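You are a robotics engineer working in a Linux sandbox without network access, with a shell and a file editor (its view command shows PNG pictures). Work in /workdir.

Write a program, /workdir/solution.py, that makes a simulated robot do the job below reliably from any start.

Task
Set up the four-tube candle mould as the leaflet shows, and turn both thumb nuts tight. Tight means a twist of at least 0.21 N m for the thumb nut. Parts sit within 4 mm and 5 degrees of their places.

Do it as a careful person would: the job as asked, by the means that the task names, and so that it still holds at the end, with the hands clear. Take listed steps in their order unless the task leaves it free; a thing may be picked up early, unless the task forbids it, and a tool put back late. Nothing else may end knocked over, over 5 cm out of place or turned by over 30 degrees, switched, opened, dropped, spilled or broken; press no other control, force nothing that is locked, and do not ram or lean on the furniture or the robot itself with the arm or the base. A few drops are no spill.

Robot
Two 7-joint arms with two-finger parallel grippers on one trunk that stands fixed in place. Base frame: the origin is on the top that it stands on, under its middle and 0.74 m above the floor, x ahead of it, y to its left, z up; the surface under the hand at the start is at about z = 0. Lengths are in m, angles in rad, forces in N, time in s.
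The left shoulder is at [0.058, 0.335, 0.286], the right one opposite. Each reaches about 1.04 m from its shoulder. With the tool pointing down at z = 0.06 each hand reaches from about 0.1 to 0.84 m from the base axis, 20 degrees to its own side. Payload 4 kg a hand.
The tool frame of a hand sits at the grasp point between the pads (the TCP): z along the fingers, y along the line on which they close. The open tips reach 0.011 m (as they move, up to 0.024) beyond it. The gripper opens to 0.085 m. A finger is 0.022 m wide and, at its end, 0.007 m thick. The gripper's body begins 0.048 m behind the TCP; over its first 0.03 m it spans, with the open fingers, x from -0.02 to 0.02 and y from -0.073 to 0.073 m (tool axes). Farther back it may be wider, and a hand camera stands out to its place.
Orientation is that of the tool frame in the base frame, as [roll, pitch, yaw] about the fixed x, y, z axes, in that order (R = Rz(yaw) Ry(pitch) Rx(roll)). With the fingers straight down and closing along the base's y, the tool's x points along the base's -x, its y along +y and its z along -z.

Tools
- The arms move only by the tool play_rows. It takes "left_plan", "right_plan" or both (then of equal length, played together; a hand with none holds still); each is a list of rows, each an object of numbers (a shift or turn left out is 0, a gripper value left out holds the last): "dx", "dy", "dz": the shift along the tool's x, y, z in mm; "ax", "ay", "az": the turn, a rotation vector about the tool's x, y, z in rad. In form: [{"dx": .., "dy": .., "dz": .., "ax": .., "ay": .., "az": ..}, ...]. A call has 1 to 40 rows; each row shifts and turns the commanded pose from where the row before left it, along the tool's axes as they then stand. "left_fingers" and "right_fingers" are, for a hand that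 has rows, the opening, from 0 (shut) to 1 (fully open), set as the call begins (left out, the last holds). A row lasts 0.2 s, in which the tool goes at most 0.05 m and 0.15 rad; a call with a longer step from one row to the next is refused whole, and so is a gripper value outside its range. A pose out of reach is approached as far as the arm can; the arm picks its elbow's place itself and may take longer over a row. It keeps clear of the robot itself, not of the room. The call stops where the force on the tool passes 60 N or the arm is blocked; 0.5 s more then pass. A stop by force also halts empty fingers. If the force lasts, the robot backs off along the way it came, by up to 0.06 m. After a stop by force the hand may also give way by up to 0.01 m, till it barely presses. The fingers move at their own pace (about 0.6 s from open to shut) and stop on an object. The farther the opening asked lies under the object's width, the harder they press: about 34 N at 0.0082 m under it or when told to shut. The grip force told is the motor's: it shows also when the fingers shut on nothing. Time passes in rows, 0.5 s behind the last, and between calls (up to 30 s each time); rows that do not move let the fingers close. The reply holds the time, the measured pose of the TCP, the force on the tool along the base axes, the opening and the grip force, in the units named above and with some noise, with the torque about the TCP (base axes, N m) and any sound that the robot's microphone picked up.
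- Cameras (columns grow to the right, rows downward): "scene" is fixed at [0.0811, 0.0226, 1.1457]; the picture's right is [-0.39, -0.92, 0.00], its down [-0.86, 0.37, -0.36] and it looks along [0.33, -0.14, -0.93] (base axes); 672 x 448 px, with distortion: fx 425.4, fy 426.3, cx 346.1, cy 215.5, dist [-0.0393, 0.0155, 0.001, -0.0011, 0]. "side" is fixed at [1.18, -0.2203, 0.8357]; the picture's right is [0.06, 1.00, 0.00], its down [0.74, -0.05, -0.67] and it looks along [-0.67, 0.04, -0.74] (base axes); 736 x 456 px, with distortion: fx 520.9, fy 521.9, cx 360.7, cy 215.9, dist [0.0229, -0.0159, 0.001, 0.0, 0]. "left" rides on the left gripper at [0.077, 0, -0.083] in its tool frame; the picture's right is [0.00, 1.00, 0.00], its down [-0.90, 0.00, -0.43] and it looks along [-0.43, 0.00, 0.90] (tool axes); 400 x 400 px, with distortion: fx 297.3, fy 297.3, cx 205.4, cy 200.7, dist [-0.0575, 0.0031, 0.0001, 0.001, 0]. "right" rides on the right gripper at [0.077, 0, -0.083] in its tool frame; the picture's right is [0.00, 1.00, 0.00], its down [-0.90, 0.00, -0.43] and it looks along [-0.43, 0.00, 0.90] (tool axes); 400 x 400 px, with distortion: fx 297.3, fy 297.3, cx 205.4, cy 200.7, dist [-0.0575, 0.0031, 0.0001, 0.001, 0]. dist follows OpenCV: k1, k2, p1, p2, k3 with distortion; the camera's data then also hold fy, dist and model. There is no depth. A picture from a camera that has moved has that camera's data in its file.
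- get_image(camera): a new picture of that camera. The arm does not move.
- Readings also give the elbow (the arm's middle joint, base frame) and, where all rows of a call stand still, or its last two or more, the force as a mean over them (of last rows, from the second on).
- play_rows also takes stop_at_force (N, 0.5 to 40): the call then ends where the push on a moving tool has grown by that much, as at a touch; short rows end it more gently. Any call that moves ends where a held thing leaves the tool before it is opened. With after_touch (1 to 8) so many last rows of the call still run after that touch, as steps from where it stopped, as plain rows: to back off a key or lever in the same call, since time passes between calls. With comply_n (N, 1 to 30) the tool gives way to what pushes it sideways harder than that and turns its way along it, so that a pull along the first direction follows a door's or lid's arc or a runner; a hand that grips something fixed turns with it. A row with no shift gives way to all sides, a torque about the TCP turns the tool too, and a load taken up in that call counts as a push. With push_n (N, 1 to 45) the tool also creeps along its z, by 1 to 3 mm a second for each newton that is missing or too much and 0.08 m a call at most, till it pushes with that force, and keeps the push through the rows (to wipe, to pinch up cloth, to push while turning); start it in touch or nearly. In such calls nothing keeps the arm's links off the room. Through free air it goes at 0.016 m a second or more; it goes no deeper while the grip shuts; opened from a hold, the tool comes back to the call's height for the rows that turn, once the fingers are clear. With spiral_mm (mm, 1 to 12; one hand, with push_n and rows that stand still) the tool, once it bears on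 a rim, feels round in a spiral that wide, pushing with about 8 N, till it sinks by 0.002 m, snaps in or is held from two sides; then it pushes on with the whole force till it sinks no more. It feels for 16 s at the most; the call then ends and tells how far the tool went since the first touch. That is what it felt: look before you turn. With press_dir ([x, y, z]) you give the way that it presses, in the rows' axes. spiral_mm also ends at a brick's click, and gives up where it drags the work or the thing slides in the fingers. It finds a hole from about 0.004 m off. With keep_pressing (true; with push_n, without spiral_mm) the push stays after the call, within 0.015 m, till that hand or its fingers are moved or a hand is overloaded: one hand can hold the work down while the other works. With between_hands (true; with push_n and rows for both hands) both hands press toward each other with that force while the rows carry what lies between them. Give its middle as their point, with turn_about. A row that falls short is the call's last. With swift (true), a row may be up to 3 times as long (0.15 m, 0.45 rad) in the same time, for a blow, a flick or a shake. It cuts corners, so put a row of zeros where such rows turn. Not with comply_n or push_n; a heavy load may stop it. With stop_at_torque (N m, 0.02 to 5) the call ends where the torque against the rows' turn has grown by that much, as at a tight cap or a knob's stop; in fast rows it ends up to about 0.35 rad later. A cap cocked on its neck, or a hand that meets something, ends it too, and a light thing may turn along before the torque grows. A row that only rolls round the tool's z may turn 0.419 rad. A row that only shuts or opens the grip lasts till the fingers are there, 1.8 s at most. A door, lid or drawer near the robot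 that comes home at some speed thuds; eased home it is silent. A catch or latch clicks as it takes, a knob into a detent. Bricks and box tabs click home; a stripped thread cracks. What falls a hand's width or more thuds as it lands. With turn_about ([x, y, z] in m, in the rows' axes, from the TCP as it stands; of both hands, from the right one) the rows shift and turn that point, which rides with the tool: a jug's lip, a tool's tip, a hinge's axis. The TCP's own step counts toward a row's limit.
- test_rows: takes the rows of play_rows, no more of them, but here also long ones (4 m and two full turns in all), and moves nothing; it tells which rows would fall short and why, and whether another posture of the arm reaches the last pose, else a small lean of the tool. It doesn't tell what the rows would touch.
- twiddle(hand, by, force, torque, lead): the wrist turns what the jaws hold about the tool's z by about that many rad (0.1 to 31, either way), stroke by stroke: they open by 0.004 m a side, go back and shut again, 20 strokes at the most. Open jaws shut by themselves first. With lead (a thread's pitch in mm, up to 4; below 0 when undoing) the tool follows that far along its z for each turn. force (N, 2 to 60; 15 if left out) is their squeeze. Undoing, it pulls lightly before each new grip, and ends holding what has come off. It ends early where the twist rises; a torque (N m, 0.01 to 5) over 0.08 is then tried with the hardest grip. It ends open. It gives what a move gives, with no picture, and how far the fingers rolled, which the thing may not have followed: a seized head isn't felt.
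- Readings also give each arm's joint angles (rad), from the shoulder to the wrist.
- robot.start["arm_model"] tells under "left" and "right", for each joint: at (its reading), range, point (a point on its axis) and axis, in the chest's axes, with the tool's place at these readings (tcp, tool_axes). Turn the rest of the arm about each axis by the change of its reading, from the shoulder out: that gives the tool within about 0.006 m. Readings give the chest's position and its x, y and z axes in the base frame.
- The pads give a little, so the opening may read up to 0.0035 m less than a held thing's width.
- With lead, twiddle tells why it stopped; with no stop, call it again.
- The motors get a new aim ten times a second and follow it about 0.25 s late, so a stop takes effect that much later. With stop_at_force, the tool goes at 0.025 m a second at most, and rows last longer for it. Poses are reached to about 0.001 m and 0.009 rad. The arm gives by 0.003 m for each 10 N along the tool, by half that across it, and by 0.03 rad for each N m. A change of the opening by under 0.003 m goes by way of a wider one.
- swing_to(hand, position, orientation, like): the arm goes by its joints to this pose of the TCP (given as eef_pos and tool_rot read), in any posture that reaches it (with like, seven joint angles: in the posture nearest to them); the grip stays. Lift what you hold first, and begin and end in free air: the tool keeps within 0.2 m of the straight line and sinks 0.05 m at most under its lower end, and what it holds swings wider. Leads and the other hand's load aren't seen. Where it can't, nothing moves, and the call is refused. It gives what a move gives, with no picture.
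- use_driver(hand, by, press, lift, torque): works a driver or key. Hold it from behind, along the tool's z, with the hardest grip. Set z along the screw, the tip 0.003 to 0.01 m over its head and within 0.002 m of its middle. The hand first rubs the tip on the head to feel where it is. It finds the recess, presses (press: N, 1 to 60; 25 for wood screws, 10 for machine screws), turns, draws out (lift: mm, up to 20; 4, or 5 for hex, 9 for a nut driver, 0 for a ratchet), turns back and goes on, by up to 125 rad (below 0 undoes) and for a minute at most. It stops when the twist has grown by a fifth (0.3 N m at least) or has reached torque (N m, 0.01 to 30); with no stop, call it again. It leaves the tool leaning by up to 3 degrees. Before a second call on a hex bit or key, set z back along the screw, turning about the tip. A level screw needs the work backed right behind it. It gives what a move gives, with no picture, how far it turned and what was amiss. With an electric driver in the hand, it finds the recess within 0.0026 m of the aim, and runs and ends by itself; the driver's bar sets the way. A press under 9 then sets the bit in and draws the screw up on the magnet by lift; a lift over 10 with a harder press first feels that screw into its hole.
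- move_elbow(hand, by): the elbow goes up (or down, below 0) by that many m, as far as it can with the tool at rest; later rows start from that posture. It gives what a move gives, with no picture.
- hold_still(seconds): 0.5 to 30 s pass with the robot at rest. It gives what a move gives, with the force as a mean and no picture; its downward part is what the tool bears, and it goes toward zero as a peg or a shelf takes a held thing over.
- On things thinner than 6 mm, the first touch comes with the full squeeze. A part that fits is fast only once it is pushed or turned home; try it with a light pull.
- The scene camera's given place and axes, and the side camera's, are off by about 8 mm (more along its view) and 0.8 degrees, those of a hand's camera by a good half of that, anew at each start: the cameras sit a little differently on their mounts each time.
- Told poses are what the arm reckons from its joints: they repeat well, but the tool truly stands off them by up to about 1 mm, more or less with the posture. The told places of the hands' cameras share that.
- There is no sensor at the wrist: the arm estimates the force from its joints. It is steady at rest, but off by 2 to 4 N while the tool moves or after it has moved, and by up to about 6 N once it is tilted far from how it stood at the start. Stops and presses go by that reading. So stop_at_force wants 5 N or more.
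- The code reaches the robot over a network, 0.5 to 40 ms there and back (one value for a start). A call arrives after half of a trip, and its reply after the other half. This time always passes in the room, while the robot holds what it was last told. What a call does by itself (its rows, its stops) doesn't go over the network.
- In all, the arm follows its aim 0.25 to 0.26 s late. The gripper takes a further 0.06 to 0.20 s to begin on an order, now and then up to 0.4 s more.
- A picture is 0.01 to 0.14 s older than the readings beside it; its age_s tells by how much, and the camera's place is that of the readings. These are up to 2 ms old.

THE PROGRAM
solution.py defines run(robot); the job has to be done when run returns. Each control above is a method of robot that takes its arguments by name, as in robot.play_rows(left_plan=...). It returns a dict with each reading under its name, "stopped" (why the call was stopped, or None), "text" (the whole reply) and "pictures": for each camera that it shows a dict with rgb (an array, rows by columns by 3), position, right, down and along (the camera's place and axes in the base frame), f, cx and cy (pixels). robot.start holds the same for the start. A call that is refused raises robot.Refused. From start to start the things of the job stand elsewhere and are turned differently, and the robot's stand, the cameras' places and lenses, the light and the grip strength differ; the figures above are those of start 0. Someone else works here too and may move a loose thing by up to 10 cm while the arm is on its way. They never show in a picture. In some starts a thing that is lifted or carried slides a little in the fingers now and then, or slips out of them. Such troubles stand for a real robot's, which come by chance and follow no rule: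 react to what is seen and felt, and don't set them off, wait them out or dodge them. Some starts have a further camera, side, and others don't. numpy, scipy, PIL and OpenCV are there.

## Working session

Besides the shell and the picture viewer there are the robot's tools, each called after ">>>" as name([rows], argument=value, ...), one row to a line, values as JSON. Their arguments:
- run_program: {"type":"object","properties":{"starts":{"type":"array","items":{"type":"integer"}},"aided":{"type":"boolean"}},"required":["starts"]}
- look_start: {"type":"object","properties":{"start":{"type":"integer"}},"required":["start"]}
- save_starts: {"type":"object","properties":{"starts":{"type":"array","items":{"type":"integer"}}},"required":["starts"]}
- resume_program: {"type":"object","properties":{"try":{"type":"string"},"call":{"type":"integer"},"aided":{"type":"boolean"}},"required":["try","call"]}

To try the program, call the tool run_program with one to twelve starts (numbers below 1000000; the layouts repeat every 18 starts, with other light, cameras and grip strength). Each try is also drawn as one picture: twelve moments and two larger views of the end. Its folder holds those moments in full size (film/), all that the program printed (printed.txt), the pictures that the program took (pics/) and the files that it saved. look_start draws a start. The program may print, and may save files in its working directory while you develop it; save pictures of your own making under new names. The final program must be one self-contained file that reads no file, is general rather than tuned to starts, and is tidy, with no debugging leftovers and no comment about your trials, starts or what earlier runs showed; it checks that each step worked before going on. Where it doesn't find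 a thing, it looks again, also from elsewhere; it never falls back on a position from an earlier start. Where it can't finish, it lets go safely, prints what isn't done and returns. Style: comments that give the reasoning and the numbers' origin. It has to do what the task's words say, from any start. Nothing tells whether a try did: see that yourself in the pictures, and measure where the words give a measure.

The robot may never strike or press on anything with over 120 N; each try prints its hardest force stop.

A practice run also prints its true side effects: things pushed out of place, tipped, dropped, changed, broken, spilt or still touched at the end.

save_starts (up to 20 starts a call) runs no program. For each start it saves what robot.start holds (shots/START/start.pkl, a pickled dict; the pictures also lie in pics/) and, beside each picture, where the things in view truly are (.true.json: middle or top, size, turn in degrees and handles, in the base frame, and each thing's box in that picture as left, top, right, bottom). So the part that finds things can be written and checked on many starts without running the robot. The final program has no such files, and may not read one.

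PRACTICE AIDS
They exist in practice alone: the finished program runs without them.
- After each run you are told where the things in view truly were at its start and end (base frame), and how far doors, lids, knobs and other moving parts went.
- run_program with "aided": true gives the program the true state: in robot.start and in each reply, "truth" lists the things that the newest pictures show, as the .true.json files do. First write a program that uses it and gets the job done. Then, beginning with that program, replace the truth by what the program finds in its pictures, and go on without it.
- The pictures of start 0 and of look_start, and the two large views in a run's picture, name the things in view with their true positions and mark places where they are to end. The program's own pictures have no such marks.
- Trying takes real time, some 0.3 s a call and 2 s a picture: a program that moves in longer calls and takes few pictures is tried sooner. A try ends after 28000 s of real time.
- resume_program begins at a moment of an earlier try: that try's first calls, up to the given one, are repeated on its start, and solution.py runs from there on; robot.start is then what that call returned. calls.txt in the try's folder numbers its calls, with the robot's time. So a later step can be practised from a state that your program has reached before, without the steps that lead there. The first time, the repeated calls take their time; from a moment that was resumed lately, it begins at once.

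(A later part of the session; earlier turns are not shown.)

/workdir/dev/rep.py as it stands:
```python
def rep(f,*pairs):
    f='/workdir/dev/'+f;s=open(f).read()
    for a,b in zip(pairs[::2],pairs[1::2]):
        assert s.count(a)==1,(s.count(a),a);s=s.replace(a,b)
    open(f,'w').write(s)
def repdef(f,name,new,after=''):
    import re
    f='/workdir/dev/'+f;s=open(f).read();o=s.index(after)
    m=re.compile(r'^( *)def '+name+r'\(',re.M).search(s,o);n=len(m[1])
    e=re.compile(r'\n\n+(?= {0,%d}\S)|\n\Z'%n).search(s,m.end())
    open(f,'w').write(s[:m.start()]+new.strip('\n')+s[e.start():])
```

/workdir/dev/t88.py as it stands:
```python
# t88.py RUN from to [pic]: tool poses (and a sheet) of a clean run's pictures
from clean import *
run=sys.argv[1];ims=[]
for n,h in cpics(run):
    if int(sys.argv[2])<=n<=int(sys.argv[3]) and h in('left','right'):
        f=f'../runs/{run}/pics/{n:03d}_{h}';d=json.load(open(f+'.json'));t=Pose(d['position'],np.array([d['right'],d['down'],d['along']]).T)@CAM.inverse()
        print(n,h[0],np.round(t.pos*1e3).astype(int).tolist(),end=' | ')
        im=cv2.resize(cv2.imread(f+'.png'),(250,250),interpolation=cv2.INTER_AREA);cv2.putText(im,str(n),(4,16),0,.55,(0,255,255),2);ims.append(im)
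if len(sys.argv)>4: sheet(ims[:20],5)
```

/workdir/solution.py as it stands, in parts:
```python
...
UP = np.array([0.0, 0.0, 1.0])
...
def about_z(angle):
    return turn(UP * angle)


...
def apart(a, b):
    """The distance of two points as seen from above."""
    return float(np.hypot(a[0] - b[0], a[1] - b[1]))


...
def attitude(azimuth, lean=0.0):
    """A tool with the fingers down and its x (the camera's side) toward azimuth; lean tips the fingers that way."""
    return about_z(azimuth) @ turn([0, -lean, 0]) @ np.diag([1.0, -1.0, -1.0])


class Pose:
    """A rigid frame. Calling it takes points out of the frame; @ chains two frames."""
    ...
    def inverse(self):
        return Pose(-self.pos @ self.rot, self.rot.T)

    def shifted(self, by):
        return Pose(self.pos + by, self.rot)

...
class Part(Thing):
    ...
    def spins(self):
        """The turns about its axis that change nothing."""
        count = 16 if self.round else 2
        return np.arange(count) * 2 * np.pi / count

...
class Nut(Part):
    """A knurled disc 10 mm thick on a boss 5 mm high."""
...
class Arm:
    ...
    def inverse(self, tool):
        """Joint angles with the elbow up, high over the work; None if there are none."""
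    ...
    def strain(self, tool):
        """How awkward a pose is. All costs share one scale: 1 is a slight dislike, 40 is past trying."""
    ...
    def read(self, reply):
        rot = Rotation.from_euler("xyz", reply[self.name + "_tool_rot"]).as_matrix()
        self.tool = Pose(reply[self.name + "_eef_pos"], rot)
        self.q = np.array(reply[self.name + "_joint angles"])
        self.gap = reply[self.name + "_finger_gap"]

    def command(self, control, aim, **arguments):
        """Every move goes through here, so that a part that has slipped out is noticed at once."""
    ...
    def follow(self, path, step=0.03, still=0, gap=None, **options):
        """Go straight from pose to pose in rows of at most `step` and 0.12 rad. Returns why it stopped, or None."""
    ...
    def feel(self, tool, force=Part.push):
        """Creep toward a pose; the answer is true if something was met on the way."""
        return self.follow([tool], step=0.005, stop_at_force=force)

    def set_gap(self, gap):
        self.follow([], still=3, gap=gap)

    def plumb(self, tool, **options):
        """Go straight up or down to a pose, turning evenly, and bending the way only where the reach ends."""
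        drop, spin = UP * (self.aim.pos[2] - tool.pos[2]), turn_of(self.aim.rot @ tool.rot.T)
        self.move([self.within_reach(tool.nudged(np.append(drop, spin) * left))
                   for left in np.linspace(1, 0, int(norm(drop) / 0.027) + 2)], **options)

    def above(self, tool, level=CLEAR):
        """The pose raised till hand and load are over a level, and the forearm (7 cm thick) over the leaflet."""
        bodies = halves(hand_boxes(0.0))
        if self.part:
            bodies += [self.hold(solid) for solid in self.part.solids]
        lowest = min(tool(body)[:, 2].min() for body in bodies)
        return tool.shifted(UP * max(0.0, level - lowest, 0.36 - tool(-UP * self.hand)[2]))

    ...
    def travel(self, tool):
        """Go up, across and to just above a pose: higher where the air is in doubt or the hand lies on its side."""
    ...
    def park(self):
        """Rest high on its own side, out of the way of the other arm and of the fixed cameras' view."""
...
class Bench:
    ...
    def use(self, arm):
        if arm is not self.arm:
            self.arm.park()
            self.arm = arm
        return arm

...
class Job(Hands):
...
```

View /workdir/runs/039_start604/film.png

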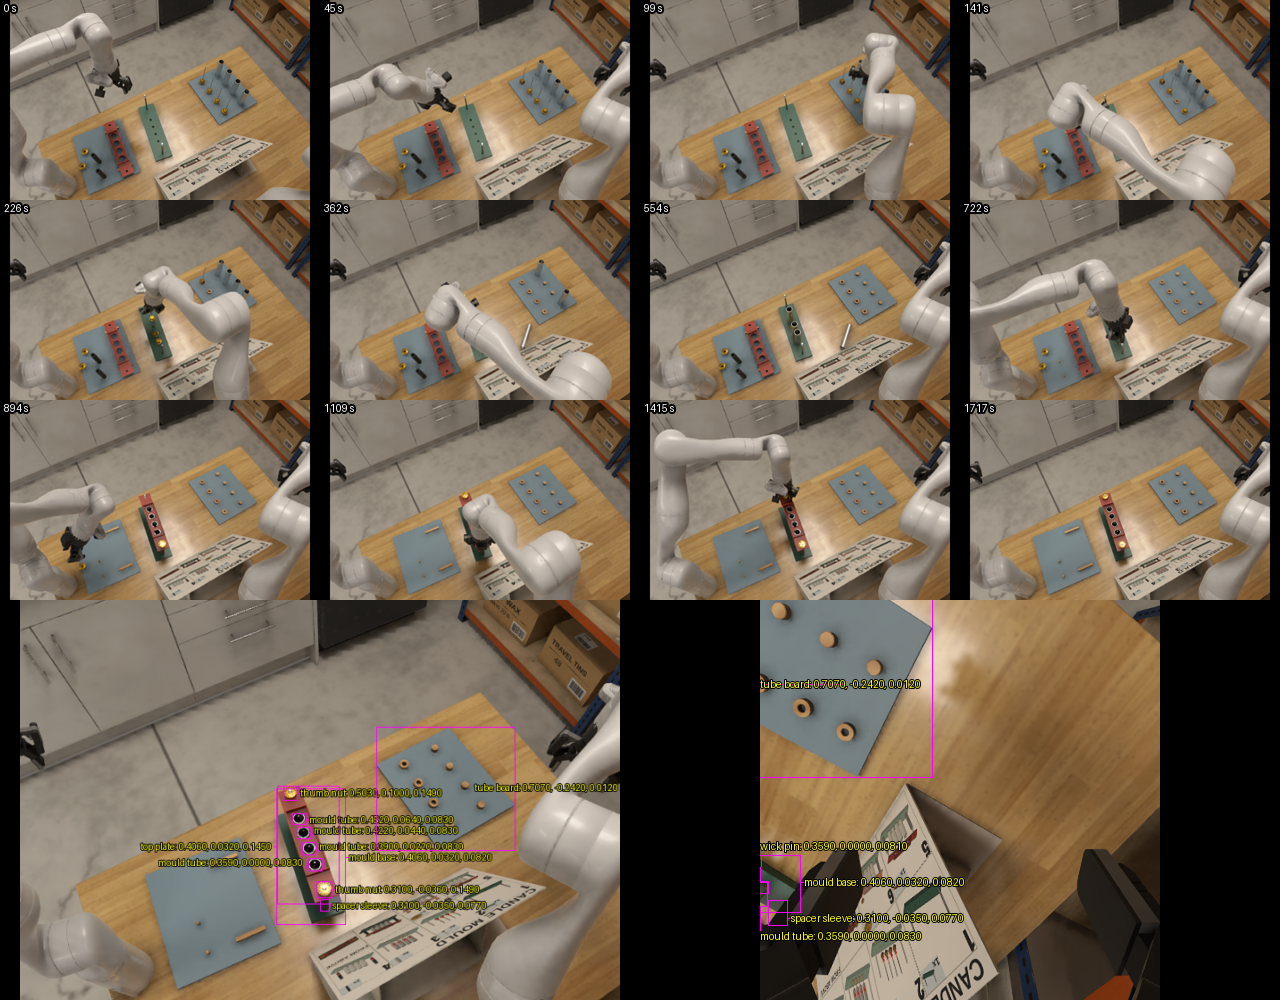

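```bash
cd /workdir/dev; cat src/30_arm.py; cat build; ls hook*
```

```text
# ---------------------------------------------------------------------------------------------------- the arms

FULL_GAP = 0.085
PAD = 0.015  # how far beyond the TCP the middle of the nearly shut pads lies
LOOSE = 0.014  # the fingers open by this to let go: enough to come clear, and short of the neighbouring tube
WIDE = 0.03  # and by this to take a part from the other hand, where it is not seen


def hand_boxes(gap):
    """Half the hand as boxes (x, y and z ranges in the tool's frame): pad, finger, link, body, camera, wrist."""
    # The fingers swing on links, so their tips reach farther as they shut.
    tip, y = np.interp(gap, [0, 0.025, 0.051, FULL_GAP], [0.024, 0.0234, 0.0202, 0.011]), gap / 2
    return np.array([[(-0.011, 0.011), (y, y + 0.008), (tip - 0.06, tip)],
                     [(-0.011, 0.011), (y, y + 0.015), (tip - 0.06, tip - 0.017)],
                     [(-0.02, 0.018), (y, y + 0.045), (-0.075, tip - 0.047)],
                     [(-0.025, 0.025), (0, 0.073), (-0.08, -0.046)],
                     [(0.02, 0.105), (0, 0.035), (-0.13, -0.066)],
                     [(-0.052, 0.052), (0, 0.06), (-0.36, -0.078)]])


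def halves(boxes, step=1.0):
    return [box(*sides, step) * [1, mirror, 1] for sides in boxes for mirror in (1, -1)]


def fingers(gap):
    return halves(hand_boxes(gap)[:3])


# The edges of the open pads as the hand's own camera sees them.
PAD_EDGES = [(np.linspace(*ends, 8) * [1, side, 1])[::side] for side in (1, -1) for ends in (
    ((0.011, 0.0443, -0.013), (0.011, 0.0443, 0.009)),
    ((0.008, 0.04275, 0.0113), (-0.008, 0.04275, 0.0113)),
    ((-0.011, 0.04275, 0.009), (-0.011, 0.04275, -0.013)))]
# All of the hand but its fingers, with a margin of 15 mm.
HAND_BULK = np.vstack(halves(hand_boxes(FULL_GAP)[3:] + [-0.015, 0.015], 0.04))


def clearance(tool, gap, cloud):
    """The distance from the hand to the nearest point of a cloud, up to 1 cm."""
    local = tool.inverse()(cloud)
    local[:, 1] = abs(local[:, 1])
    local = local[(abs(local[:, 0] - 0.025) < 0.09) & (local[:, 1] < 0.1) & (local[:, 2] < 0.035)][:, None]
    boxes = hand_boxes(gap)
    outside = np.maximum(np.maximum(boxes[..., 0] - local, local - boxes[..., 1]), 0)
    return np.linalg.norm(outside, axis=2).min(initial=0.01)


class Arm:
    """One arm with its gripper, its camera and what it holds."""

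    NEAR, FAR = 0.255, 0.712  # from shoulder to wrist, with the elbow almost at its stop and almost straight

    def __init__(self, robot, name, space):
        self.robot, self.name, self.space = robot, name, space
        model = robot.start["arm_model"][name]
        chest = Pose(robot.start["chest position"], np.array(robot.start["chest axes"]).T)
        self.zero, self.limits = np.array(model["at"]), np.array(model["range"])
        self.points, self.axes = chest(model["point"]), np.array(model["axis"]) @ chest.rot.T
        self.home = chest @ Pose(model["tcp"], np.array(model["tool_axes"]).T)
        # With all joints at 0 the arm points straight up, and its axes lie along z, y, z, y, z, y, z.
        stretched, points, axes = self.forward(np.zeros(7))
        self.stretched, self.sense = stretched.rot, np.sign(axes.sum(1))
        self.shoulder = at(points[0], points[1][2])
        self.upper, self.fore = norm(points[3] - points[1]), norm(points[5] - points[3])
        self.hand = norm(stretched.pos - points[5])
        self.part, self.hold, self.width = None, None, 0.0  # what it holds, its pose in the tool's frame, its width
        self.failed = []  # tool poses that have not worked out
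        self.read(robot.start)
        self.aim = self.tool  # the commanded pose, from which rows count
        self.lens = self.tool.inverse() @ View(robot.start["pictures"][name]).told
        self.mount = np.zeros(6)  # by how much the camera sits off its told pose

    # Planning

    def forward(self, q):
        """The tool's pose, and a point and the axis of each joint, for joint angles."""
        moved, points, axes = Pose(np.zeros(3)), [], []
        for axis, point, angle in zip(self.axes, self.points, q - self.zero):
            points.append(moved(point))
            axes.append(moved.rot @ axis)
            step = turn(axis * angle)
            moved = moved @ Pose(point - step @ point, step)
        return moved @ self.home, np.array(points), np.array(axes)

    def wrist(self, tool):
        """From the shoulder to the wrist."""
        return tool.pos - self.hand * tool.axis - self.shoulder

    def reaches(self, tool):
        return self.NEAR - 0.001 < norm(self.wrist(tool)) < self.FAR + 0.001

    def within_reach(self, tool):
        """The tool, moved on its level toward or away from the shoulder as far as is needed to reach it."""
        wrist = self.wrist(tool)
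        radius = norm(wrist[:2])
        least, most = [np.sqrt(max(span ** 2 - wrist[2] ** 2, 0.01)) for span in (self.NEAR, self.FAR)]
        return tool.shifted(unit(at(wrist, 0)) * (np.clip(radius, least, most) - radius))

    def inverse(self, tool):
        """Joint angles with the elbow up, high over the work; None if there are none."""
        wrist = self.wrist(tool)
        span = norm(wrist)
        cos = (span ** 2 - self.upper ** 2 - self.fore ** 2) / (2 * self.upper * self.fore)
        if abs(cos) > 0.97:
            return None
        bend = np.arccos(cos)
        lift = np.arccos(wrist[2] / span) - np.arcsin(self.fore * np.sin(bend) / span)
        # The right elbow is swung aside, since a shelf stands beside and behind that shoulder.
        swivel = np.interp(heading(wrist), [0.0, 0.8], [0.5, -0.3]) if self.name == "right" else 0.0
        q = np.array([heading(wrist), lift, -swivel, bend, 0, 0, 0]) * self.sense
        free = [0, 1, 3]
        for _ in range(5):
            straight, points, axes = self.forward(q)
            miss = self.shoulder + wrist - points[5]
            if norm(miss) < 0.001:
                break
            jacobian = np.cross(axes[free], points[5] - points[free]).T
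            q[free] += np.clip(np.linalg.lstsq(jacobian, miss, rcond=1e-3)[0], -0.4, 0.4)
        else:
            return None
        rest = self.stretched @ straight.rot.T @ tool.rot @ self.stretched.T  # the wrist makes it by z, y, z turns
        a, b = np.arctan2(rest[1, 2], rest[0, 2]), np.arccos(np.clip(rest[2, 2], -1, 1))
        c = np.arctan2(rest[2, 1], -rest[2, 0])
        if abs(a) > 2.0:
            a, b, c = wrap(a + np.pi), -b, wrap(c + np.pi)
        q[4:] = np.array([a, b, c]) * self.sense[4:]
        return q if ((q > self.limits[:, 0] + 0.04) & (q < self.limits[:, 1] - 0.04)).all() else None

    def strain(self, tool):
        """How awkward a pose is. All costs share one scale: 1 is a slight dislike, 40 is past trying."""
        q = self.inverse(tool) if self.reaches(tool) else None
        if q is None or max(abs(q[4]), abs(q[6])) > 2.75:  # leaves the wrist room for corrections
            return np.inf
        cost = 0.2 * q[6] ** 2 + 0.2 * q[4] ** 2
        bulk = tool(HAND_BULK)
        for column, top in ((self.shoulder, 0.3), (self.shoulder * [1, -1, 1], 0.6)):  # the two shoulders' columns
            room = np.linalg.norm(bulk[bulk[:, 2] < top, :2] - column[:2], axis=1).min(initial=1.0)
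            cost += (max(0.0, 0.11 - room) / 0.02) ** 2
        cost += 3 * sum(apart(tool.pos, other.pos) < 0.05 and norm(tool.rot - other.rot) < 0.5 for other in self.failed)
        if self.name == "right":  # the upper arm should neither turn nor lean toward the shelf
            cost += 20 * max(0.0, -0.2 - q[0]) + 20 * max(0.0, 0.15 - q[1])
        else:  # the forearm should not reach across in front of the resting right arm
            cost += (max(0.0, -0.15 - tool(-UP * self.hand)[1]) / 0.02) ** 2
        return cost

    def vantage(self, target, distance, twist=0.0, side=0.0, out=0.0):
        """Cost, tool pose and slant for a look at a target, slanted to the side and as near as may be by `out`."""
        bearing = heading(target - self.shoulder)
        options = []
        for slant in np.linspace(-0.7, 0.7, 15):
            tip = turn(about_z(bearing) @ [side, -slant, 0])
            rot = tip @ attitude(bearing + twist, 0.35)  # the target then lies just over the fingers in the picture
            tool = Pose(target + tip[:, 2] * distance - rot @ self.lens.pos, rot)
            tool = tool.shifted(tip[:, 2] * max(0.0, TALL - tool.pos[2]) / tip[2, 2])
            cramped = 20 * max(0.0, 0.25 - norm(self.wrist(tool)[:2]))
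            options.append((self.strain(tool) + cramped + 5 * (slant - out) ** 2, tool, slant))
        return min(options, key=lambda option: option[0])

    def vantages(self, target):
        """Three looks about 25 degrees apart, which fixes heights and sees behind most things."""
        first, last = [self.vantage(target, 0.44, side=side) for side in (-0.24, 0.24)]
        others = [self.vantage(target, 0.44, out=first[2] + change) for change in (-0.4, 0.4)]
        return first, min(others, key=lambda option: option[0] - 5 * abs(option[2] - first[2])), last

    # Moving

    def read(self, reply):
        rot = Rotation.from_euler("xyz", reply[self.name + "_tool_rot"]).as_matrix()
        self.tool = Pose(reply[self.name + "_eef_pos"], rot)
        self.q = np.array(reply[self.name + "_joint angles"])
        self.gap = reply[self.name + "_finger_gap"]

    def command(self, control, aim, **arguments):
        """Every move goes through here, so that a part that has slipped out is noticed at once."""
        try:
            reply = getattr(self.robot, control)(**arguments)
        except self.robot.Refused as refusal:
            raise Refusal(f"the {self.name} arm refused a move ({refusal})") from refusal
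        self.read(reply)
        self.aim = self.tool if reply["stopped"] or aim is None else aim
        if self.part:
            self.part.pose = self.tool @ self.hold
            if self.gap < max(0.0015, self.width - 0.0045) or self.gap > self.width + 0.004:  # the pads give 3.5 mm
                name, self.part = self.part.name, None
                raise Trouble(f"the {name} is not between the fingers")
        return reply

    def follow(self, path, step=0.03, still=0, gap=None, **options):
        """Go straight from pose to pose in rows of at most `step` and 0.12 rad. Returns why it stopped, or None."""
        rows, aim = [], self.aim
        for target in path:
            shift, spin = target.pos - aim.pos, turn_of(aim.rot.T @ target.rot)
            count = int(np.ceil(max(norm(shift) / step, norm(spin) / 0.12, 1)))
            for i in range(count):
                local = shift @ aim.rot @ turn(spin * i / count) * 1000
                rows.append(dict(zip(("dx", "dy", "dz", "ax", "ay", "az"), (np.append(local, spin) / count).tolist())))
            aim = target
        options[self.name + "_plan"] = rows + [{"dz": 0.0}] * still
        if gap is not None:
            options[self.name + "_fingers"] = float(np.clip(gap / FULL_GAP, 0, 1))
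        return self.command("play_rows", aim, **options)["stopped"]

    def move(self, path, **options):
        """Follow a path on which nothing should be met."""
        stopped = self.follow(path, **options)
        if stopped:
            raise Trouble(f"the {self.name} arm was stopped ({stopped})")

    def feel(self, tool, force=Part.push):
        """Creep toward a pose; the answer is true if something was met on the way."""
        return self.follow([tool], step=0.005, stop_at_force=force)

    def set_gap(self, gap):
        self.follow([], still=3, gap=gap)

    def plumb(self, tool, **options):
        """Go straight up or down to a pose, turning evenly, and bending the way only where the reach ends."""
        drop, spin = UP * (self.aim.pos[2] - tool.pos[2]), turn_of(self.aim.rot @ tool.rot.T)
        self.move([self.within_reach(tool.nudged(np.append(drop, spin) * left))
                   for left in np.linspace(1, 0, int(norm(drop) / 0.027) + 2)], **options)

    def above(self, tool, level=CLEAR):
        """The pose raised till hand and load are over a level, and the forearm (7 cm thick) over the leaflet."""
        bodies = halves(hand_boxes(0.0))
        if self.part:
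            bodies += [self.hold(solid) for solid in self.part.solids]
        lowest = min(tool(body)[:, 2].min() for body in bodies)
        return tool.shifted(UP * max(0.0, level - lowest, 0.36 - tool(-UP * self.hand)[2]))

    def rise(self, level=CLEAR):
        top = self.above(self.aim, level)
        if top.pos[2] > self.aim.pos[2] + 0.003:
            self.plumb(top)

    def swing(self, tool, like=None, halvings=2):
        """Go by the joints into the planned posture. A swing that would stray too far is made in halves."""
        like = self.inverse(tool) if like is None else like
        if like is None:
            raise Trouble(f"a pose is out of the {self.name} arm's reach")
        try:
            stopped = self.command("swing_to", tool, hand=self.name, position=tool.pos.tolist(), like=like.tolist(),
                                   orientation=Rotation.from_matrix(tool.rot).as_euler("xyz").tolist())["stopped"]
        except Refusal:
            if not halvings:
                self.failed.append(tool)
                raise
            half = (self.q + like) / 2
            between = Pose((self.aim.pos + tool.pos) / 2, self.forward(half)[0].rot)
            self.swing(self.within_reach(self.above(between, TALL)), half, halvings - 1)
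            return self.swing(tool, like, halvings - 1)
        if stopped:
            raise Trouble(f"the {self.name} arm was stopped ({stopped})")

    def travel(self, tool):
        """Go up, across and to just above a pose: higher where the air is in doubt or the hand lies on its side."""
        lane = np.linspace(at(self.aim.pos, 0), at(tool.pos, 0), 12)[:, None] + circle(0.04, CLEAR, n=8)
        level = TALL if self.space.doubt(lane.reshape(-1, 3)) or self.aim.axis[2] > -0.6 else CLEAR
        self.rise(level)
        # High up, the wrist may be unable to bend down far enough; the hand then arrives tipped outward.
        hinge = unit(np.cross(tool.pos - self.shoulder, UP))
        tops = [self.within_reach(self.above(Pose(tool.pos, turn(hinge * tip) @ tool.rot), level))
                for tip in ((0.0, 0.15, 0.3) if level == TALL else (0.0,))]
        self.swing(next((top for top in tops if self.inverse(top) is not None), tops[0]))
        if self.aim.pos[2] > self.above(tool).pos[2] + 0.003:
            self.plumb(self.above(tool))

    def straighten(self, spin, bearing):
        """Stand the upper arm upright, turned by `spin`, with the forearm level toward a bearing and the hand down."""
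        q = np.array([spin, 0, wrap(bearing - spin), 1.55, 0, 1.59, self.q[6] * self.sense[6]]) * self.sense
        self.swing(self.forward(q)[0], q)

    def park(self):
        """Rest high on its own side, out of the way of the other arm and of the fixed cameras' view."""
        bearing, radius = (-0.22, 0.53) if self.name == "right" else (0.7, 0.34)
        rest = Pose(at(self.shoulder, 0.36) + about_z(bearing)[:, 0] * radius, attitude(bearing))
        if norm(rest.pos - self.tool.pos) < 0.01:
            return
        spin, lean, swivel = (self.q * self.sense)[:3]
        if lean < 0 and abs(swivel) > 1.0:  # twisted over backward at the shoulder: untwist it while it is upright
            self.straighten(spin, bearing)
        elif self.name == "right" and spin < -0.7 and lean < 0.2:
            # The elbow is tucked in behind the shelf's post, and has to come straight out before it goes forward.
            self.straighten(0.5, spin + swivel)
        self.travel(rest)

    # Camera and fingers

    def look(self):
        view = View(self.robot.get_image(camera=self.name)["pictures"][self.name])
        view.tool, view.told = self.tool, self.tool @ self.lens
        view.remount(self.mount)
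        view.covered = view.shadow([self.tool(body) for body in fingers(self.gap)])
        return view

    def take(self, part, grip):
        """Shut on a part, which centres it between the fingers, and check by their gap that it is there."""
        self.set_gap(0.0)
        miss = self.tool.inverse()((part.pose @ grip).pos)
        self.part, self.hold, self.width = part, Pose(miss * [1, 0, 1]) @ grip.inverse(), part.jaws(grip)[0]
        self.follow([], still=1)

    def release(self):
        self.part = None
        self.set_gap(self.gap + LOOSE)
#!/bin/bash
# build [extra files]: development build with logging
cd /workdir/dev; cat src/*.py devlog2.py "$@" devlog.py > ../solution.py; python3 -c "import ast;ast.parse(open('/workdir/solution.py').read())"
hook_drop.py
hook_first.py
hook_gather.py
hook_knock.py
hook_park.py
hook_plate.py
```

```bash
cd /workdir/dev; cat > probe_tight.py <<'E'


def run(robot):
    job = Job(robot)
    def nuts(reply):
        return [(np.round(t["centre"], 4).tolist(), t.get("turn", t.get("turned"))) for t in reply["truth"] if t["name"] == "thumb nut"]
    r = robot.get_image(camera="scene")
    print([t for t in r["truth"] if t["name"] == "thumb nut"][0])
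    for centre, _ in nuts(r):
        nut = Nut(Pose(np.array(centre) - UP * 0.0075))
        arm = job.use(job.arms[0])
        def cost(az):
            sweep = [Pose(nut.pose(UP * 0.02), attitude(az - a)) for a in np.linspace(0, np.pi, 7)]
            first, last = arm.inverse(sweep[0]), arm.inverse(sweep[-1])
            return np.inf if first is None or last is None or (last[6] - first[6]) * arm.sense[6] < 0 else arm.strain(sweep[3])
        az = min(nut.spins(), key=cost)
        arm.travel(Pose(nut.pose.pos, attitude(az)))
        arm.set_gap(0.043)
        tool = Pose(nut.pose(UP * 0.0255), attitude(az))
        arm.plumb(tool.shifted(UP * 0.02)); arm.feel(tool)
        arm.set_gap(0.0)
        def show(tag):
            h = robot.hold_still(seconds=0.5)
            t = [t for t in robot.get_image(camera="left")["truth"] if t["name"] == "thumb nut" and apart(t["centre"], centre) < .02]
            print(tag, "moment", h["left_moment"], "yaw %.1f" % np.degrees(h["left_tool_rot"][2]), [{k: v for k, v in x.items() if "turn" in k or "yaw" in k} for x in t])
        show("gripped")
        for i in range(8):
            arm.follow([arm.aim @ Pose(np.zeros(3), about_z(0.012))])
            show(i)
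        arm.set_gap(0.045)
        arm.plumb(arm.above(arm.aim), step=0.015)
    job.arm.park()
E
cat src/*.py probe_tight.py > ../solution.py; python t88.py 039_start604 0 0; ls ../runs/039_start604/pics | wc -l; grep -n "" ../runs/039_start604/calls.txt | sed -n 150,260p | cut -d: -f2 | tr '\n' ';'
```

```text
0 l [422, 183, 319] | 0 r [413, -647, 311] | 434
150 283.3 s get_image;151 285.9 s swing_to;152 286.0 s get_image;153 289.5 s swing_to;154 291.0 s play_rows;155 291.0 s get_image;156 292.4 s play_rows;157 292.4 s get_image;158 293.4 s play_rows;159 295.9 s play_rows;160 297.4 s play_rows;161 298.1 s play_rows;162 299.6 s play_rows;163 301.6 s play_rows;164 301.6 s get_image;165 305.0 s swing_to;166 305.0 s get_image;167 305.8 s play_rows;168 312.5 s play_rows;169 312.5 s get_image;170 313.4 s play_rows;171 315.4 s play_rows;172 316.7 s play_rows;173 319.0 s play_rows;174 322.3 s swing_to;175 324.0 s play_rows;176 324.1 s get_image;177 326.7 s swing_to;178 326.7 s get_image;179 329.4 s swing_to;180 329.4 s get_image;181 332.4 s swing_to;182 333.9 s play_rows;183 333.9 s get_image;184 335.3 s play_rows;185 335.3 s get_image;186 336.3 s play_rows;187 338.9 s play_rows;188 340.5 s play_rows;189 341.2 s play_rows;190 342.7 s play_rows;191 344.6 s play_rows;192 344.7 s get_image;193 351.6 s swing_to;194 353.1 s play_rows;195 362.0 s swing_to;196 363.7 s play_rows;197 363.7 s get_image;198 366.3 s swing_to;199 366.3 s get_image;200 368.9 s swing_to;201 368.9 s get_image;202 375.4 s swing_to;203 375.4 s get_image;204 379.0 s swing_to;205 379.0 s get_image;206 382.6 s swing_to;207 382.6 s get_image;208 386.7 s swing_to;209 386.7 s get_image;210 390.1 s swing_to;211 390.1 s get_image;212 393.5 s swing_to;213 393.5 s get_image;214 397.6 s swing_to;215 397.6 s get_image;216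 401.2 s swing_to;217 401.2 s get_image;218 404.7 s swing_to;219 404.8 s get_image;220 410.5 s swing_to;221 410.5 s get_image;222 414.1 s swing_to;223 414.1 s get_image;224 417.6 s swing_to;225 417.6 s get_image;226 421.6 s swing_to;227 423.3 s play_rows;228 423.3 s get_image;229 424.5 s play_rows;230 424.5 s get_image;231 425.5 s play_rows;232 427.2 s play_rows;233 428.7 s play_rows;234 429.9 s play_rows;235 432.5 s swing_to;236 434.3 s play_rows;237 434.3 s get_image;238 437.5 s swing_to;239 437.5 s get_image;240 440.3 s swing_to;241 440.3 s get_image;242 445.5 s swing_to;243 445.5 s get_image;244 449.0 s swing_to;245 449.0 s get_image;246 452.6 s swing_to;247 452.6 s get_image;248 455.7 s swing_to;249 458.0 s play_rows;250 458.0 s get_image;251 459.4 s play_rows;252 459.4 s get_image;253 460.3 s play_rows;254 462.9 s play_rows;255 464.4 s play_rows;256 465.1 s play_rows;257 466.6 s play_rows;258 468.6 s play_rows;259 468.6 s get_image;260 471.3 s swing_to;
```

>>> resume_program(try="039_start604", call=717, aided=true)

```text
start 604: the program crashed; ended at 1678 s after 0 calls; force stops 0; side effects: none; picture: runs/040_start604/film.png
truly, at the start (base frame, m): mould base middle [0.406, 0.033, 0.082], turned 35.0 degrees; wick pin middle [0.732, -0.129, 0.083], turned 136.0 degrees; mould tube middle [0.804, -0.198, 0.069], turned 136.0 degrees; wick pin middle [0.687, -0.177, 0.083], turned 136.0 degrees; mould tube middle [0.759, -0.246, 0.069], turned 136.0 degrees; wick pin middle [0.641, -0.224, 0.083], turned 136.0 degrees; mould tube middle [0.713, -0.294, 0.069], turned 136.0 degrees; wick pin middle [0.595, -0.272, 0.083], turned 136.0 degrees; mould tube middle [0.667, -0.341, 0.069], turned 136.0 degrees; top plate middle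 [0.28, 0.168, 0.03], turned -140.0 degrees; spacer sleeve middle [0.197, 0.228, 0.068], turned 130.0 degrees; spacer sleeve middle [0.143, 0.183, 0.068], turned 130.0 degrees; thumb nut middle [0.22, 0.308, 0.017], turned 79.0 degrees; thumb nut middle [0.156, 0.291, 0.017], turned 68.0 degrees; stock carton middle [0.077, -0.789, 0.311], turned 136.0 degrees; pan board middle [0.238, 0.218, 0.012], turned 130.0 degrees
truly, at the end (base frame, m): mould base middle [0.406, 0.032, 0.082], turned 35.0 degrees; wick pin middle [0.422, 0.044, 0.081], turned 170.0 degrees; mould tube middle [0.39, 0.022, 0.083], turned -31.0 degrees; wick pin middle [0.391, 0.022, 0.081], turned -102.0 degrees; mould tube middle [0.422, 0.044, 0.083], turned 77.0 degrees; wick pin middle [0.359, -0.001, 0.081], turned -76.0 degrees; mould tube middle [0.359, -0.001, 0.083], turned 152.0 degrees; wick pin middle [0.452, 0.065, 0.081], turned -167.0 degrees; mould tube middle [0.452, 0.064, 0.083], turned -167.0 degrees; top plate middle [0.406, 0.032, 0.145], turned -144.0 degrees; spacer sleeve middle [0.503, 0.1, 0.077], turned 143.0 degrees; spacer sleeve middle [0.31, -0.036, 0.077], turned -76.0 degrees; thumb nut middle [0.31, -0.036, 0.149], turned 143.0 degrees; thumb nut middle [0.502, 0.1, 0.149], turned -32.0 degrees; tube board middle [0.707, -0.242, 0.012], turned 136.0 degrees
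Traceback (most recent call last):
  File "solution.py", line 1945, in run
    job = Job(robot)
  File "solution.py", line 1807, in __init__
    super().__init__(robot)
    ~~~~~~~~~~~~~~~~^^^^^^^
  File "solution.py", line 1543, in __init__
    super().__init__(robot)
    ~~~~~~~~~~~~~~~~^^^^^^^
  File "solution.py", line 1307, in __init__
    self.arms = [Arm(robot, name, self.space) for name in ("left", "right")]
                 ~~~^^^^^^^^^^^^^^^^^^^^^^^^^
  File "solution.py", line 1058, in __init__
    self.lens = self.tool.inverse() @ View(robot.start["pictures"][name]).told
                                           ~~~~~~~~~~~~~~~~~~~~~~~^^^^^^
KeyError: 'left'
```

```bash
cd /workdir; cp dev/final_v3.py solution.py; cmp solution.py runs/039_start604/solution.py && echo restored
```

```text
restored
```

```bash
cd /workdir/dev; python - <<'E'
from rep import rep
rep('probe_tight.py','''    job = Job(robot)
''','''    for n in ("left", "right"):
        robot.start["pictures"][n] = robot.get_image(camera=n)["pictures"][n]
    job = Job(robot)
''')
E
cat src/*.py probe_tight.py > ../solution.py
```

```text
(no output)
```

>>> resume_program(try="039_start604", call=717, aided=true)

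```text
start 604: the program ran to its end; ended at 1743 s after 74 calls; force stops 0; side effects: none; picture: runs/041_start604/film.png
truly, at the start (base frame, m): mould base middle [0.406, 0.033, 0.082], turned 35.0 degrees; wick pin middle [0.732, -0.129, 0.083], turned 136.0 degrees; mould tube middle [0.804, -0.198, 0.069], turned 136.0 degrees; wick pin middle [0.687, -0.177, 0.083], turned 136.0 degrees; mould tube middle [0.759, -0.246, 0.069], turned 136.0 degrees; wick pin middle [0.641, -0.224, 0.083], turned 136.0 degrees; mould tube middle [0.713, -0.294, 0.069], turned 136.0 degrees; wick pin middle [0.595, -0.272, 0.083], turned 136.0 degrees; mould tube middle [0.667, -0.341, 0.069], turned 136.0 degrees; top plate middle [0.28, 0.168, 0.03], turned -140.0 degrees; spacer sleeve middle [0.197, 0.228, 0.068], turned 130.0 degrees; spacer sleeve middle [0.143, 0.183, 0.068], turned 130.0 degrees; thumb nut middle [0.22, 0.308, 0.017], turned 79.0 degrees; thumb nut middle [0.156, 0.291, 0.017], turned 68.0 degrees; stock carton middle [0.077, -0.789, 0.311], turned 136.0 degrees; pan board middle [0.238, 0.218, 0.012], turned 130.0 degrees
truly, at the end (base frame, m): mould base middle [0.406, 0.032, 0.082], turned 35.0 degrees; wick pin middle [0.422, 0.044, 0.081], turned 170.0 degrees; mould tube middle [0.39, 0.022, 0.083], turned -31.0 degrees; wick pin middle [0.391, 0.022, 0.081], turned -102.0 degrees; mould tube middle [0.422, 0.044, 0.083], turned 77.0 degrees; wick pin middle [0.359, -0.001, 0.081], turned -76.0 degrees; mould tube middle [0.359, -0.001, 0.083], turned 152.0 degrees; wick pin middle [0.452, 0.065, 0.081], turned -167.0 degrees; mould tube middle [0.452, 0.064, 0.083], turned -167.0 degrees; top plate middle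 [0.406, 0.032, 0.145], turned -144.0 degrees; spacer sleeve middle [0.503, 0.1, 0.077], turned 143.0 degrees; spacer sleeve middle [0.31, -0.036, 0.077], turned -76.0 degrees; thumb nut middle [0.31, -0.036, 0.149], turned 143.0 degrees; thumb nut middle [0.502, 0.1, 0.149], turned -33.0 degrees; tube board middle [0.707, -0.242, 0.012], turned 136.0 degrees
{'name': 'thumb nut', 'centre': [0.31, -0.036, 0.149], 'size': [0.03, 0.03, 0.015], 'yaw': 143.0, 'tilt': 0, 'foot_top_z': [0.142, 0.157]}
gripped moment [0.18, -0.26, 0.29] yaw 45.0 [{'yaw': 143.0}]
0 moment [0.15, -0.28, 0.26] yaw 44.4 [{'yaw': 143.0}]
1 moment [0.27, -0.26, 0.26] yaw 43.6 [{'yaw': 143.0}]
2 moment [0.22, -0.26, 0.29] yaw 43.1 [{'yaw': 143.0}]
3 moment [0.27, -0.23, 0.29] yaw 42.3 [{'yaw': 143.0}]
4 moment [0.3, -0.18, 0.25] yaw 41.7 [{'yaw': 143.0}]
5 moment [0.31, -0.25, 0.39] yaw 40.9 [{'yaw': 143.0}]
6 moment [0.32, -0.25, 0.33] yaw 40.3 [{'yaw': 143.0}]
7 moment [0.39, -0.36, 0.35] yaw 39.6 [{'yaw': 143.0}]
gripped moment [0.25, -0.27, 0.14] yaw 67.6 [{'yaw': -32.0}]
0 moment [0.3, -0.29, 0.27] yaw 67.4 [{'yaw': -32.0}]
1 moment [0.22, -0.27, 0.29] yaw 66.6 [{'yaw': -32.0}]
2 moment [0.28, -0.33, 0.29] yaw 65.9 [{'yaw': -33.0}]
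3 moment [0.33, -0.39, 0.33] yaw 65.2 [{'yaw': -33.0}]
4 moment [0.49, -0.21, 0.3] yaw 64.4 [{'yaw': -33.0}]
5 moment [0.45, -0.35, 0.35] yaw 63.7 [{'yaw': -33.0}]
6 moment [0.43, -0.33, 0.36] yaw 63.0 [{'yaw': -33.0}]
7 moment [0.49, -0.31, 0.31] yaw 62.2 [{'yaw': -33.0}]
```

```bash
cd /workdir; cp dev/final_v3.py solution.py; cmp solution.py runs/039_start604/solution.py && echo restored; ls runs/039_start604/pics | tr '\n' ' ' | sed 's/[0-9]*_[a-z]*.json //g' | cut -c1-1500; cat dev/t87.py
```

```text
restored
000_left.png 000_right.png 000_scene.png 000_side.png 005_scene.png 006_side.png 007_scene.png 008_side.png 010_left.png 013_left.png 016_left.png 019_left.png 022_left.png 027_right.png 030_right.png 033_right.png 036_right.png 039_right.png 041_right.png 044_right.png 046_right.png 049_right.png 051_right.png 053_right.png 057_right.png 059_right.png 070_right.png 075_right.png 084_right.png 086_right.png 088_right.png 092_right.png 094_right.png 104_right.png 109_right.png 117_right.png 119_right.png 121_right.png 125_right.png 127_right.png 136_right.png 141_right.png 148_right.png 151_right.png 153_right.png 156_right.png 158_right.png 167_right.png 172_right.png 179_right.png 181_right.png 184_right.png 187_right.png 189_right.png 197_right.png 199_right.png 202_right.png 210_right.png 212_right.png 214_right.png 217_right.png 219_right.png 227_right.png 233_right.png 235_right.png 237_right.png 239_right.png 241_right.png 244_right.png 246_right.png 248_right.png 250_right.png 252_right.png 254_right.png 257_right.png 259_right.png 261_right.png 263_right.png 266_right.png 268_right.png 276_right.png 278_right.png 280_right.png 282_right.png 284_right.png 287_right.png 290_right.png 292_right.png 299_right.png 301_right.png 305_right.png 312_right.png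 314_right.png 316_right.png 319_right.png 321_right.png 329_right.png 331_right.png 334_right.png 342_right.png 344_right.png 346_right.png 348_scene.png 349_side.png 351_right.png 353_right.png 355_right.png 357_right.pn
# t87.py RUN Kind x y : replay all surveys of a clean run that cover a place
from clean import *
import lib
run=sys.argv[1];K=globals()[sys.argv[2]];P=np.array([float(sys.argv[3]),float(sys.argv[4]),.02]);lo=int(sys.argv[5]);hi=int(sys.argv[6]) if len(sys.argv)>6 else 9999
lib.STEPS=tuple(STEPS[STEPS.index(K):])
def triples(run):
    L=[]
    for n,h in cpics(run):
        if h in('left','right') and lo<=n<=hi:
            d=json.load(open(f'../runs/{run}/pics/{n:03d}_{h}.json'));v=type('V',(),{})();v.told=Pose(d['position'],np.array([d['right'],d['down'],d['along']]).T);v.tool=v.told@CAM.inverse();v.n=n;L.append(v)
    k=0
    while k+2<len(L):
        V=L[k:k+3]
        try: p=target(V)
        except Exception: k+=1;continue
        if abs(p[2]-.02)<.012 and all(.42<norm(v.told.pos-p)<.5 for v in V) and max(norm(np.cross(p-v.told.pos,(v.tool.rot@turn([0,-.35,0]))[:,2])) for v in V)<.008: yield p,[v.n for v in V];k+=3
        else: k+=1
for p,N in triples(run):
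    if apart(p,P)>.27: continue
    j,V,log=cjob(run,N);j.survey(p)
    print(N,V[0].h,p[:2],'covers',j.ground.covers(P),'kept',[(np.round(q.middle()*1e3).astype(int).tolist(),round(np.degrees(q.pose.tilt)),round(float(q.score),2)) for q in j.parts if type(q) is K and not q.seat],
      'other',[(round(np.degrees(q.pose.tilt)),round(float(q.score),2)) for q in log if type(q) is K and q not in j.parts and apart(q.middle(),P)<.07 and q.score>.25])
```

```bash
cd /workdir/dev; python - <<'E'
s=open('probe_tight.py').read()
i=s.index("        arm.travel(Pose(nut.pose.pos")
s=s[:i]+'''        tool = Pose(nut.pose(UP * 0.0255), attitude(az))
        def yaw():
            return [t["yaw"] for t in robot.get_image(camera="left")["truth"] if t["name"] == "thumb nut" and apart(t["centre"], centre) < .02]
        for by, torque in [(0, 0), (-1.5, 0.6)] + [(2.5, t) for t in (0.1, 0.15, 0.21, 0.24, 0.31, 0.4)]:
            arm.travel(Pose(nut.pose.pos, attitude(az)))
            arm.set_gap(0.043)
            arm.plumb(tool.shifted(UP * 0.02)); arm.feel(tool)
            if by:
                r = arm.command("twiddle", None, hand="left", by=by, lead=1.25 * np.sign(by), torque=torque)
                print(by, torque, "rolled", r["fingers rolled"], r["stopped"], yaw())
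            else:
                print("as left", yaw())
            arm.set_gap(0.045)
            arm.plumb(arm.above(arm.aim), step=0.015)
    job.arm.park()
'''
open('probe_tight.py','w').write(s)
E
cat src/*.py probe_tight.py > ../solution.py
```

```text
(no output)
```

>>> resume_program(try="039_start604", call=717, aided=true)

```text
start 604: the program ran to its end; ended at 2036 s after 162 calls; force stops 0; side effects: none; picture: runs/042_start604/film.png
truly, at the start (base frame, m): mould base middle [0.406, 0.033, 0.082], turned 35.0 degrees; wick pin middle [0.732, -0.129, 0.083], turned 136.0 degrees; mould tube middle [0.804, -0.198, 0.069], turned 136.0 degrees; wick pin middle [0.687, -0.177, 0.083], turned 136.0 degrees; mould tube middle [0.759, -0.246, 0.069], turned 136.0 degrees; wick pin middle [0.641, -0.224, 0.083], turned 136.0 degrees; mould tube middle [0.713, -0.294, 0.069], turned 136.0 degrees; wick pin middle [0.595, -0.272, 0.083], turned 136.0 degrees; mould tube middle [0.667, -0.341, 0.069], turned 136.0 degrees; top plate middle [0.28, 0.168, 0.03], turned -140.0 degrees; spacer sleeve middle [0.197, 0.228, 0.068], turned 130.0 degrees; spacer sleeve middle [0.143, 0.183, 0.068], turned 130.0 degrees; thumb nut middle [0.22, 0.308, 0.017], turned 79.0 degrees; thumb nut middle [0.156, 0.291, 0.017], turned 68.0 degrees; stock carton middle [0.077, -0.789, 0.311], turned 136.0 degrees; pan board middle [0.238, 0.218, 0.012], turned 130.0 degrees
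truly, at the end (base frame, m): mould base middle [0.406, 0.032, 0.082], turned 35.0 degrees; wick pin middle [0.422, 0.044, 0.081], turned 170.0 degrees; mould tube middle [0.39, 0.022, 0.083], turned -31.0 degrees; wick pin middle [0.391, 0.022, 0.081], turned -102.0 degrees; mould tube middle [0.422, 0.044, 0.083], turned 77.0 degrees; wick pin middle [0.359, -0.001, 0.081], turned -76.0 degrees; mould tube middle [0.359, -0.001, 0.083], turned 152.0 degrees; wick pin middle [0.452, 0.065, 0.081], turned -167.0 degrees; mould tube middle [0.452, 0.065, 0.083], turned -167.0 degrees; top plate middle [0.406, 0.032, 0.145], turned -144.0 degrees; spacer sleeve middle [0.503, 0.101, 0.077], turned 143.0 degrees; spacer sleeve middle [0.31, -0.036, 0.077], turned -76.0 degrees; thumb nut middle [0.31, -0.036, 0.149], turned 143.0 degrees; thumb nut middle [0.502, 0.1, 0.149], turned -30.0 degrees; tube board middle [0.707, -0.242, 0.012], turned 136.0 degrees
{'name': 'thumb nut', 'centre': [0.31, -0.036, 0.149], 'size': [0.03, 0.03, 0.015], 'yaw': 143.0, 'tilt': 0, 'foot_top_z': [0.142, 0.157]}
as left [143.0]
-1.5 0.6 rolled -1.501 None [175.0]
2.5 0.1 rolled 0.209 the twist at the wrist rose to the torque asked for [161.0]
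2.5 0.15 rolled 0.017 the twist at the wrist rose to the torque asked for [150.0]
2.5 0.21 rolled 0.035 the twist at the wrist rose to the torque asked for [148.0]
2.5 0.24 rolled 0.035 the twist at the wrist rose to the torque asked for [145.0]
2.5 0.31 rolled 0.017 the twist at the wrist rose to the torque asked for [145.0]
2.5 0.4 rolled 2.496 None [143.0]
as left [-32.0]
-1.5 0.6 rolled -1.501 None [-12.0]
2.5 0.1 rolled 0.035 the twist at the wrist rose to the torque asked for [-15.0]
2.5 0.15 rolled 0.192 the twist at the wrist rose to the torque asked for [-20.0]
2.5 0.21 rolled 0.035 the twist at the wrist rose to the torque asked for [-23.0]
2.5 0.24 rolled 0.297 the twist at the wrist rose to the torque asked for [-26.0]
2.5 0.31 rolled 0.367 the twist at the wrist rose to the torque asked for [-29.0]
2.5 0.4 rolled 2.496 None [-30.0]
```

```bash
cd /workdir; cp dev/final_v3.py solution.py; cmp solution.py runs/039_start604/solution.py && echo restored; cd dev; export OMP_NUM_THREADS=1; python t88.py 039_start604 227 284 p
```

```text
restored
227 r [751, -247, 300] | 233 r [348, 42, 346] | 235 r [477, 52, 354] | 237 r [456, -76, 346] | 239 r [318, 56, 346] | 241 r [469, 98, 346] | 244 r [434, -55, 346] | 246 r [309, 50, 346] | 248 r [460, 93, 346] | 250 r [426, -60, 347] | 252 r [318, 55, 346] | 254 r [468, 98, 346] | 257 r [434, -55, 346] | 259 r [318, 56, 347] | 261 r [469, 98, 346] | 263 r [433, -55, 347] | 266 r [350, 46, 220] | 268 r [350, 47, 190] | 276 r [278, 55, 346] | 278 r [426, 107, 346] | 280 r [423, -22, 349] | 282 r [318, 55, 346] | 284 r [469, 98, 346] | 
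```

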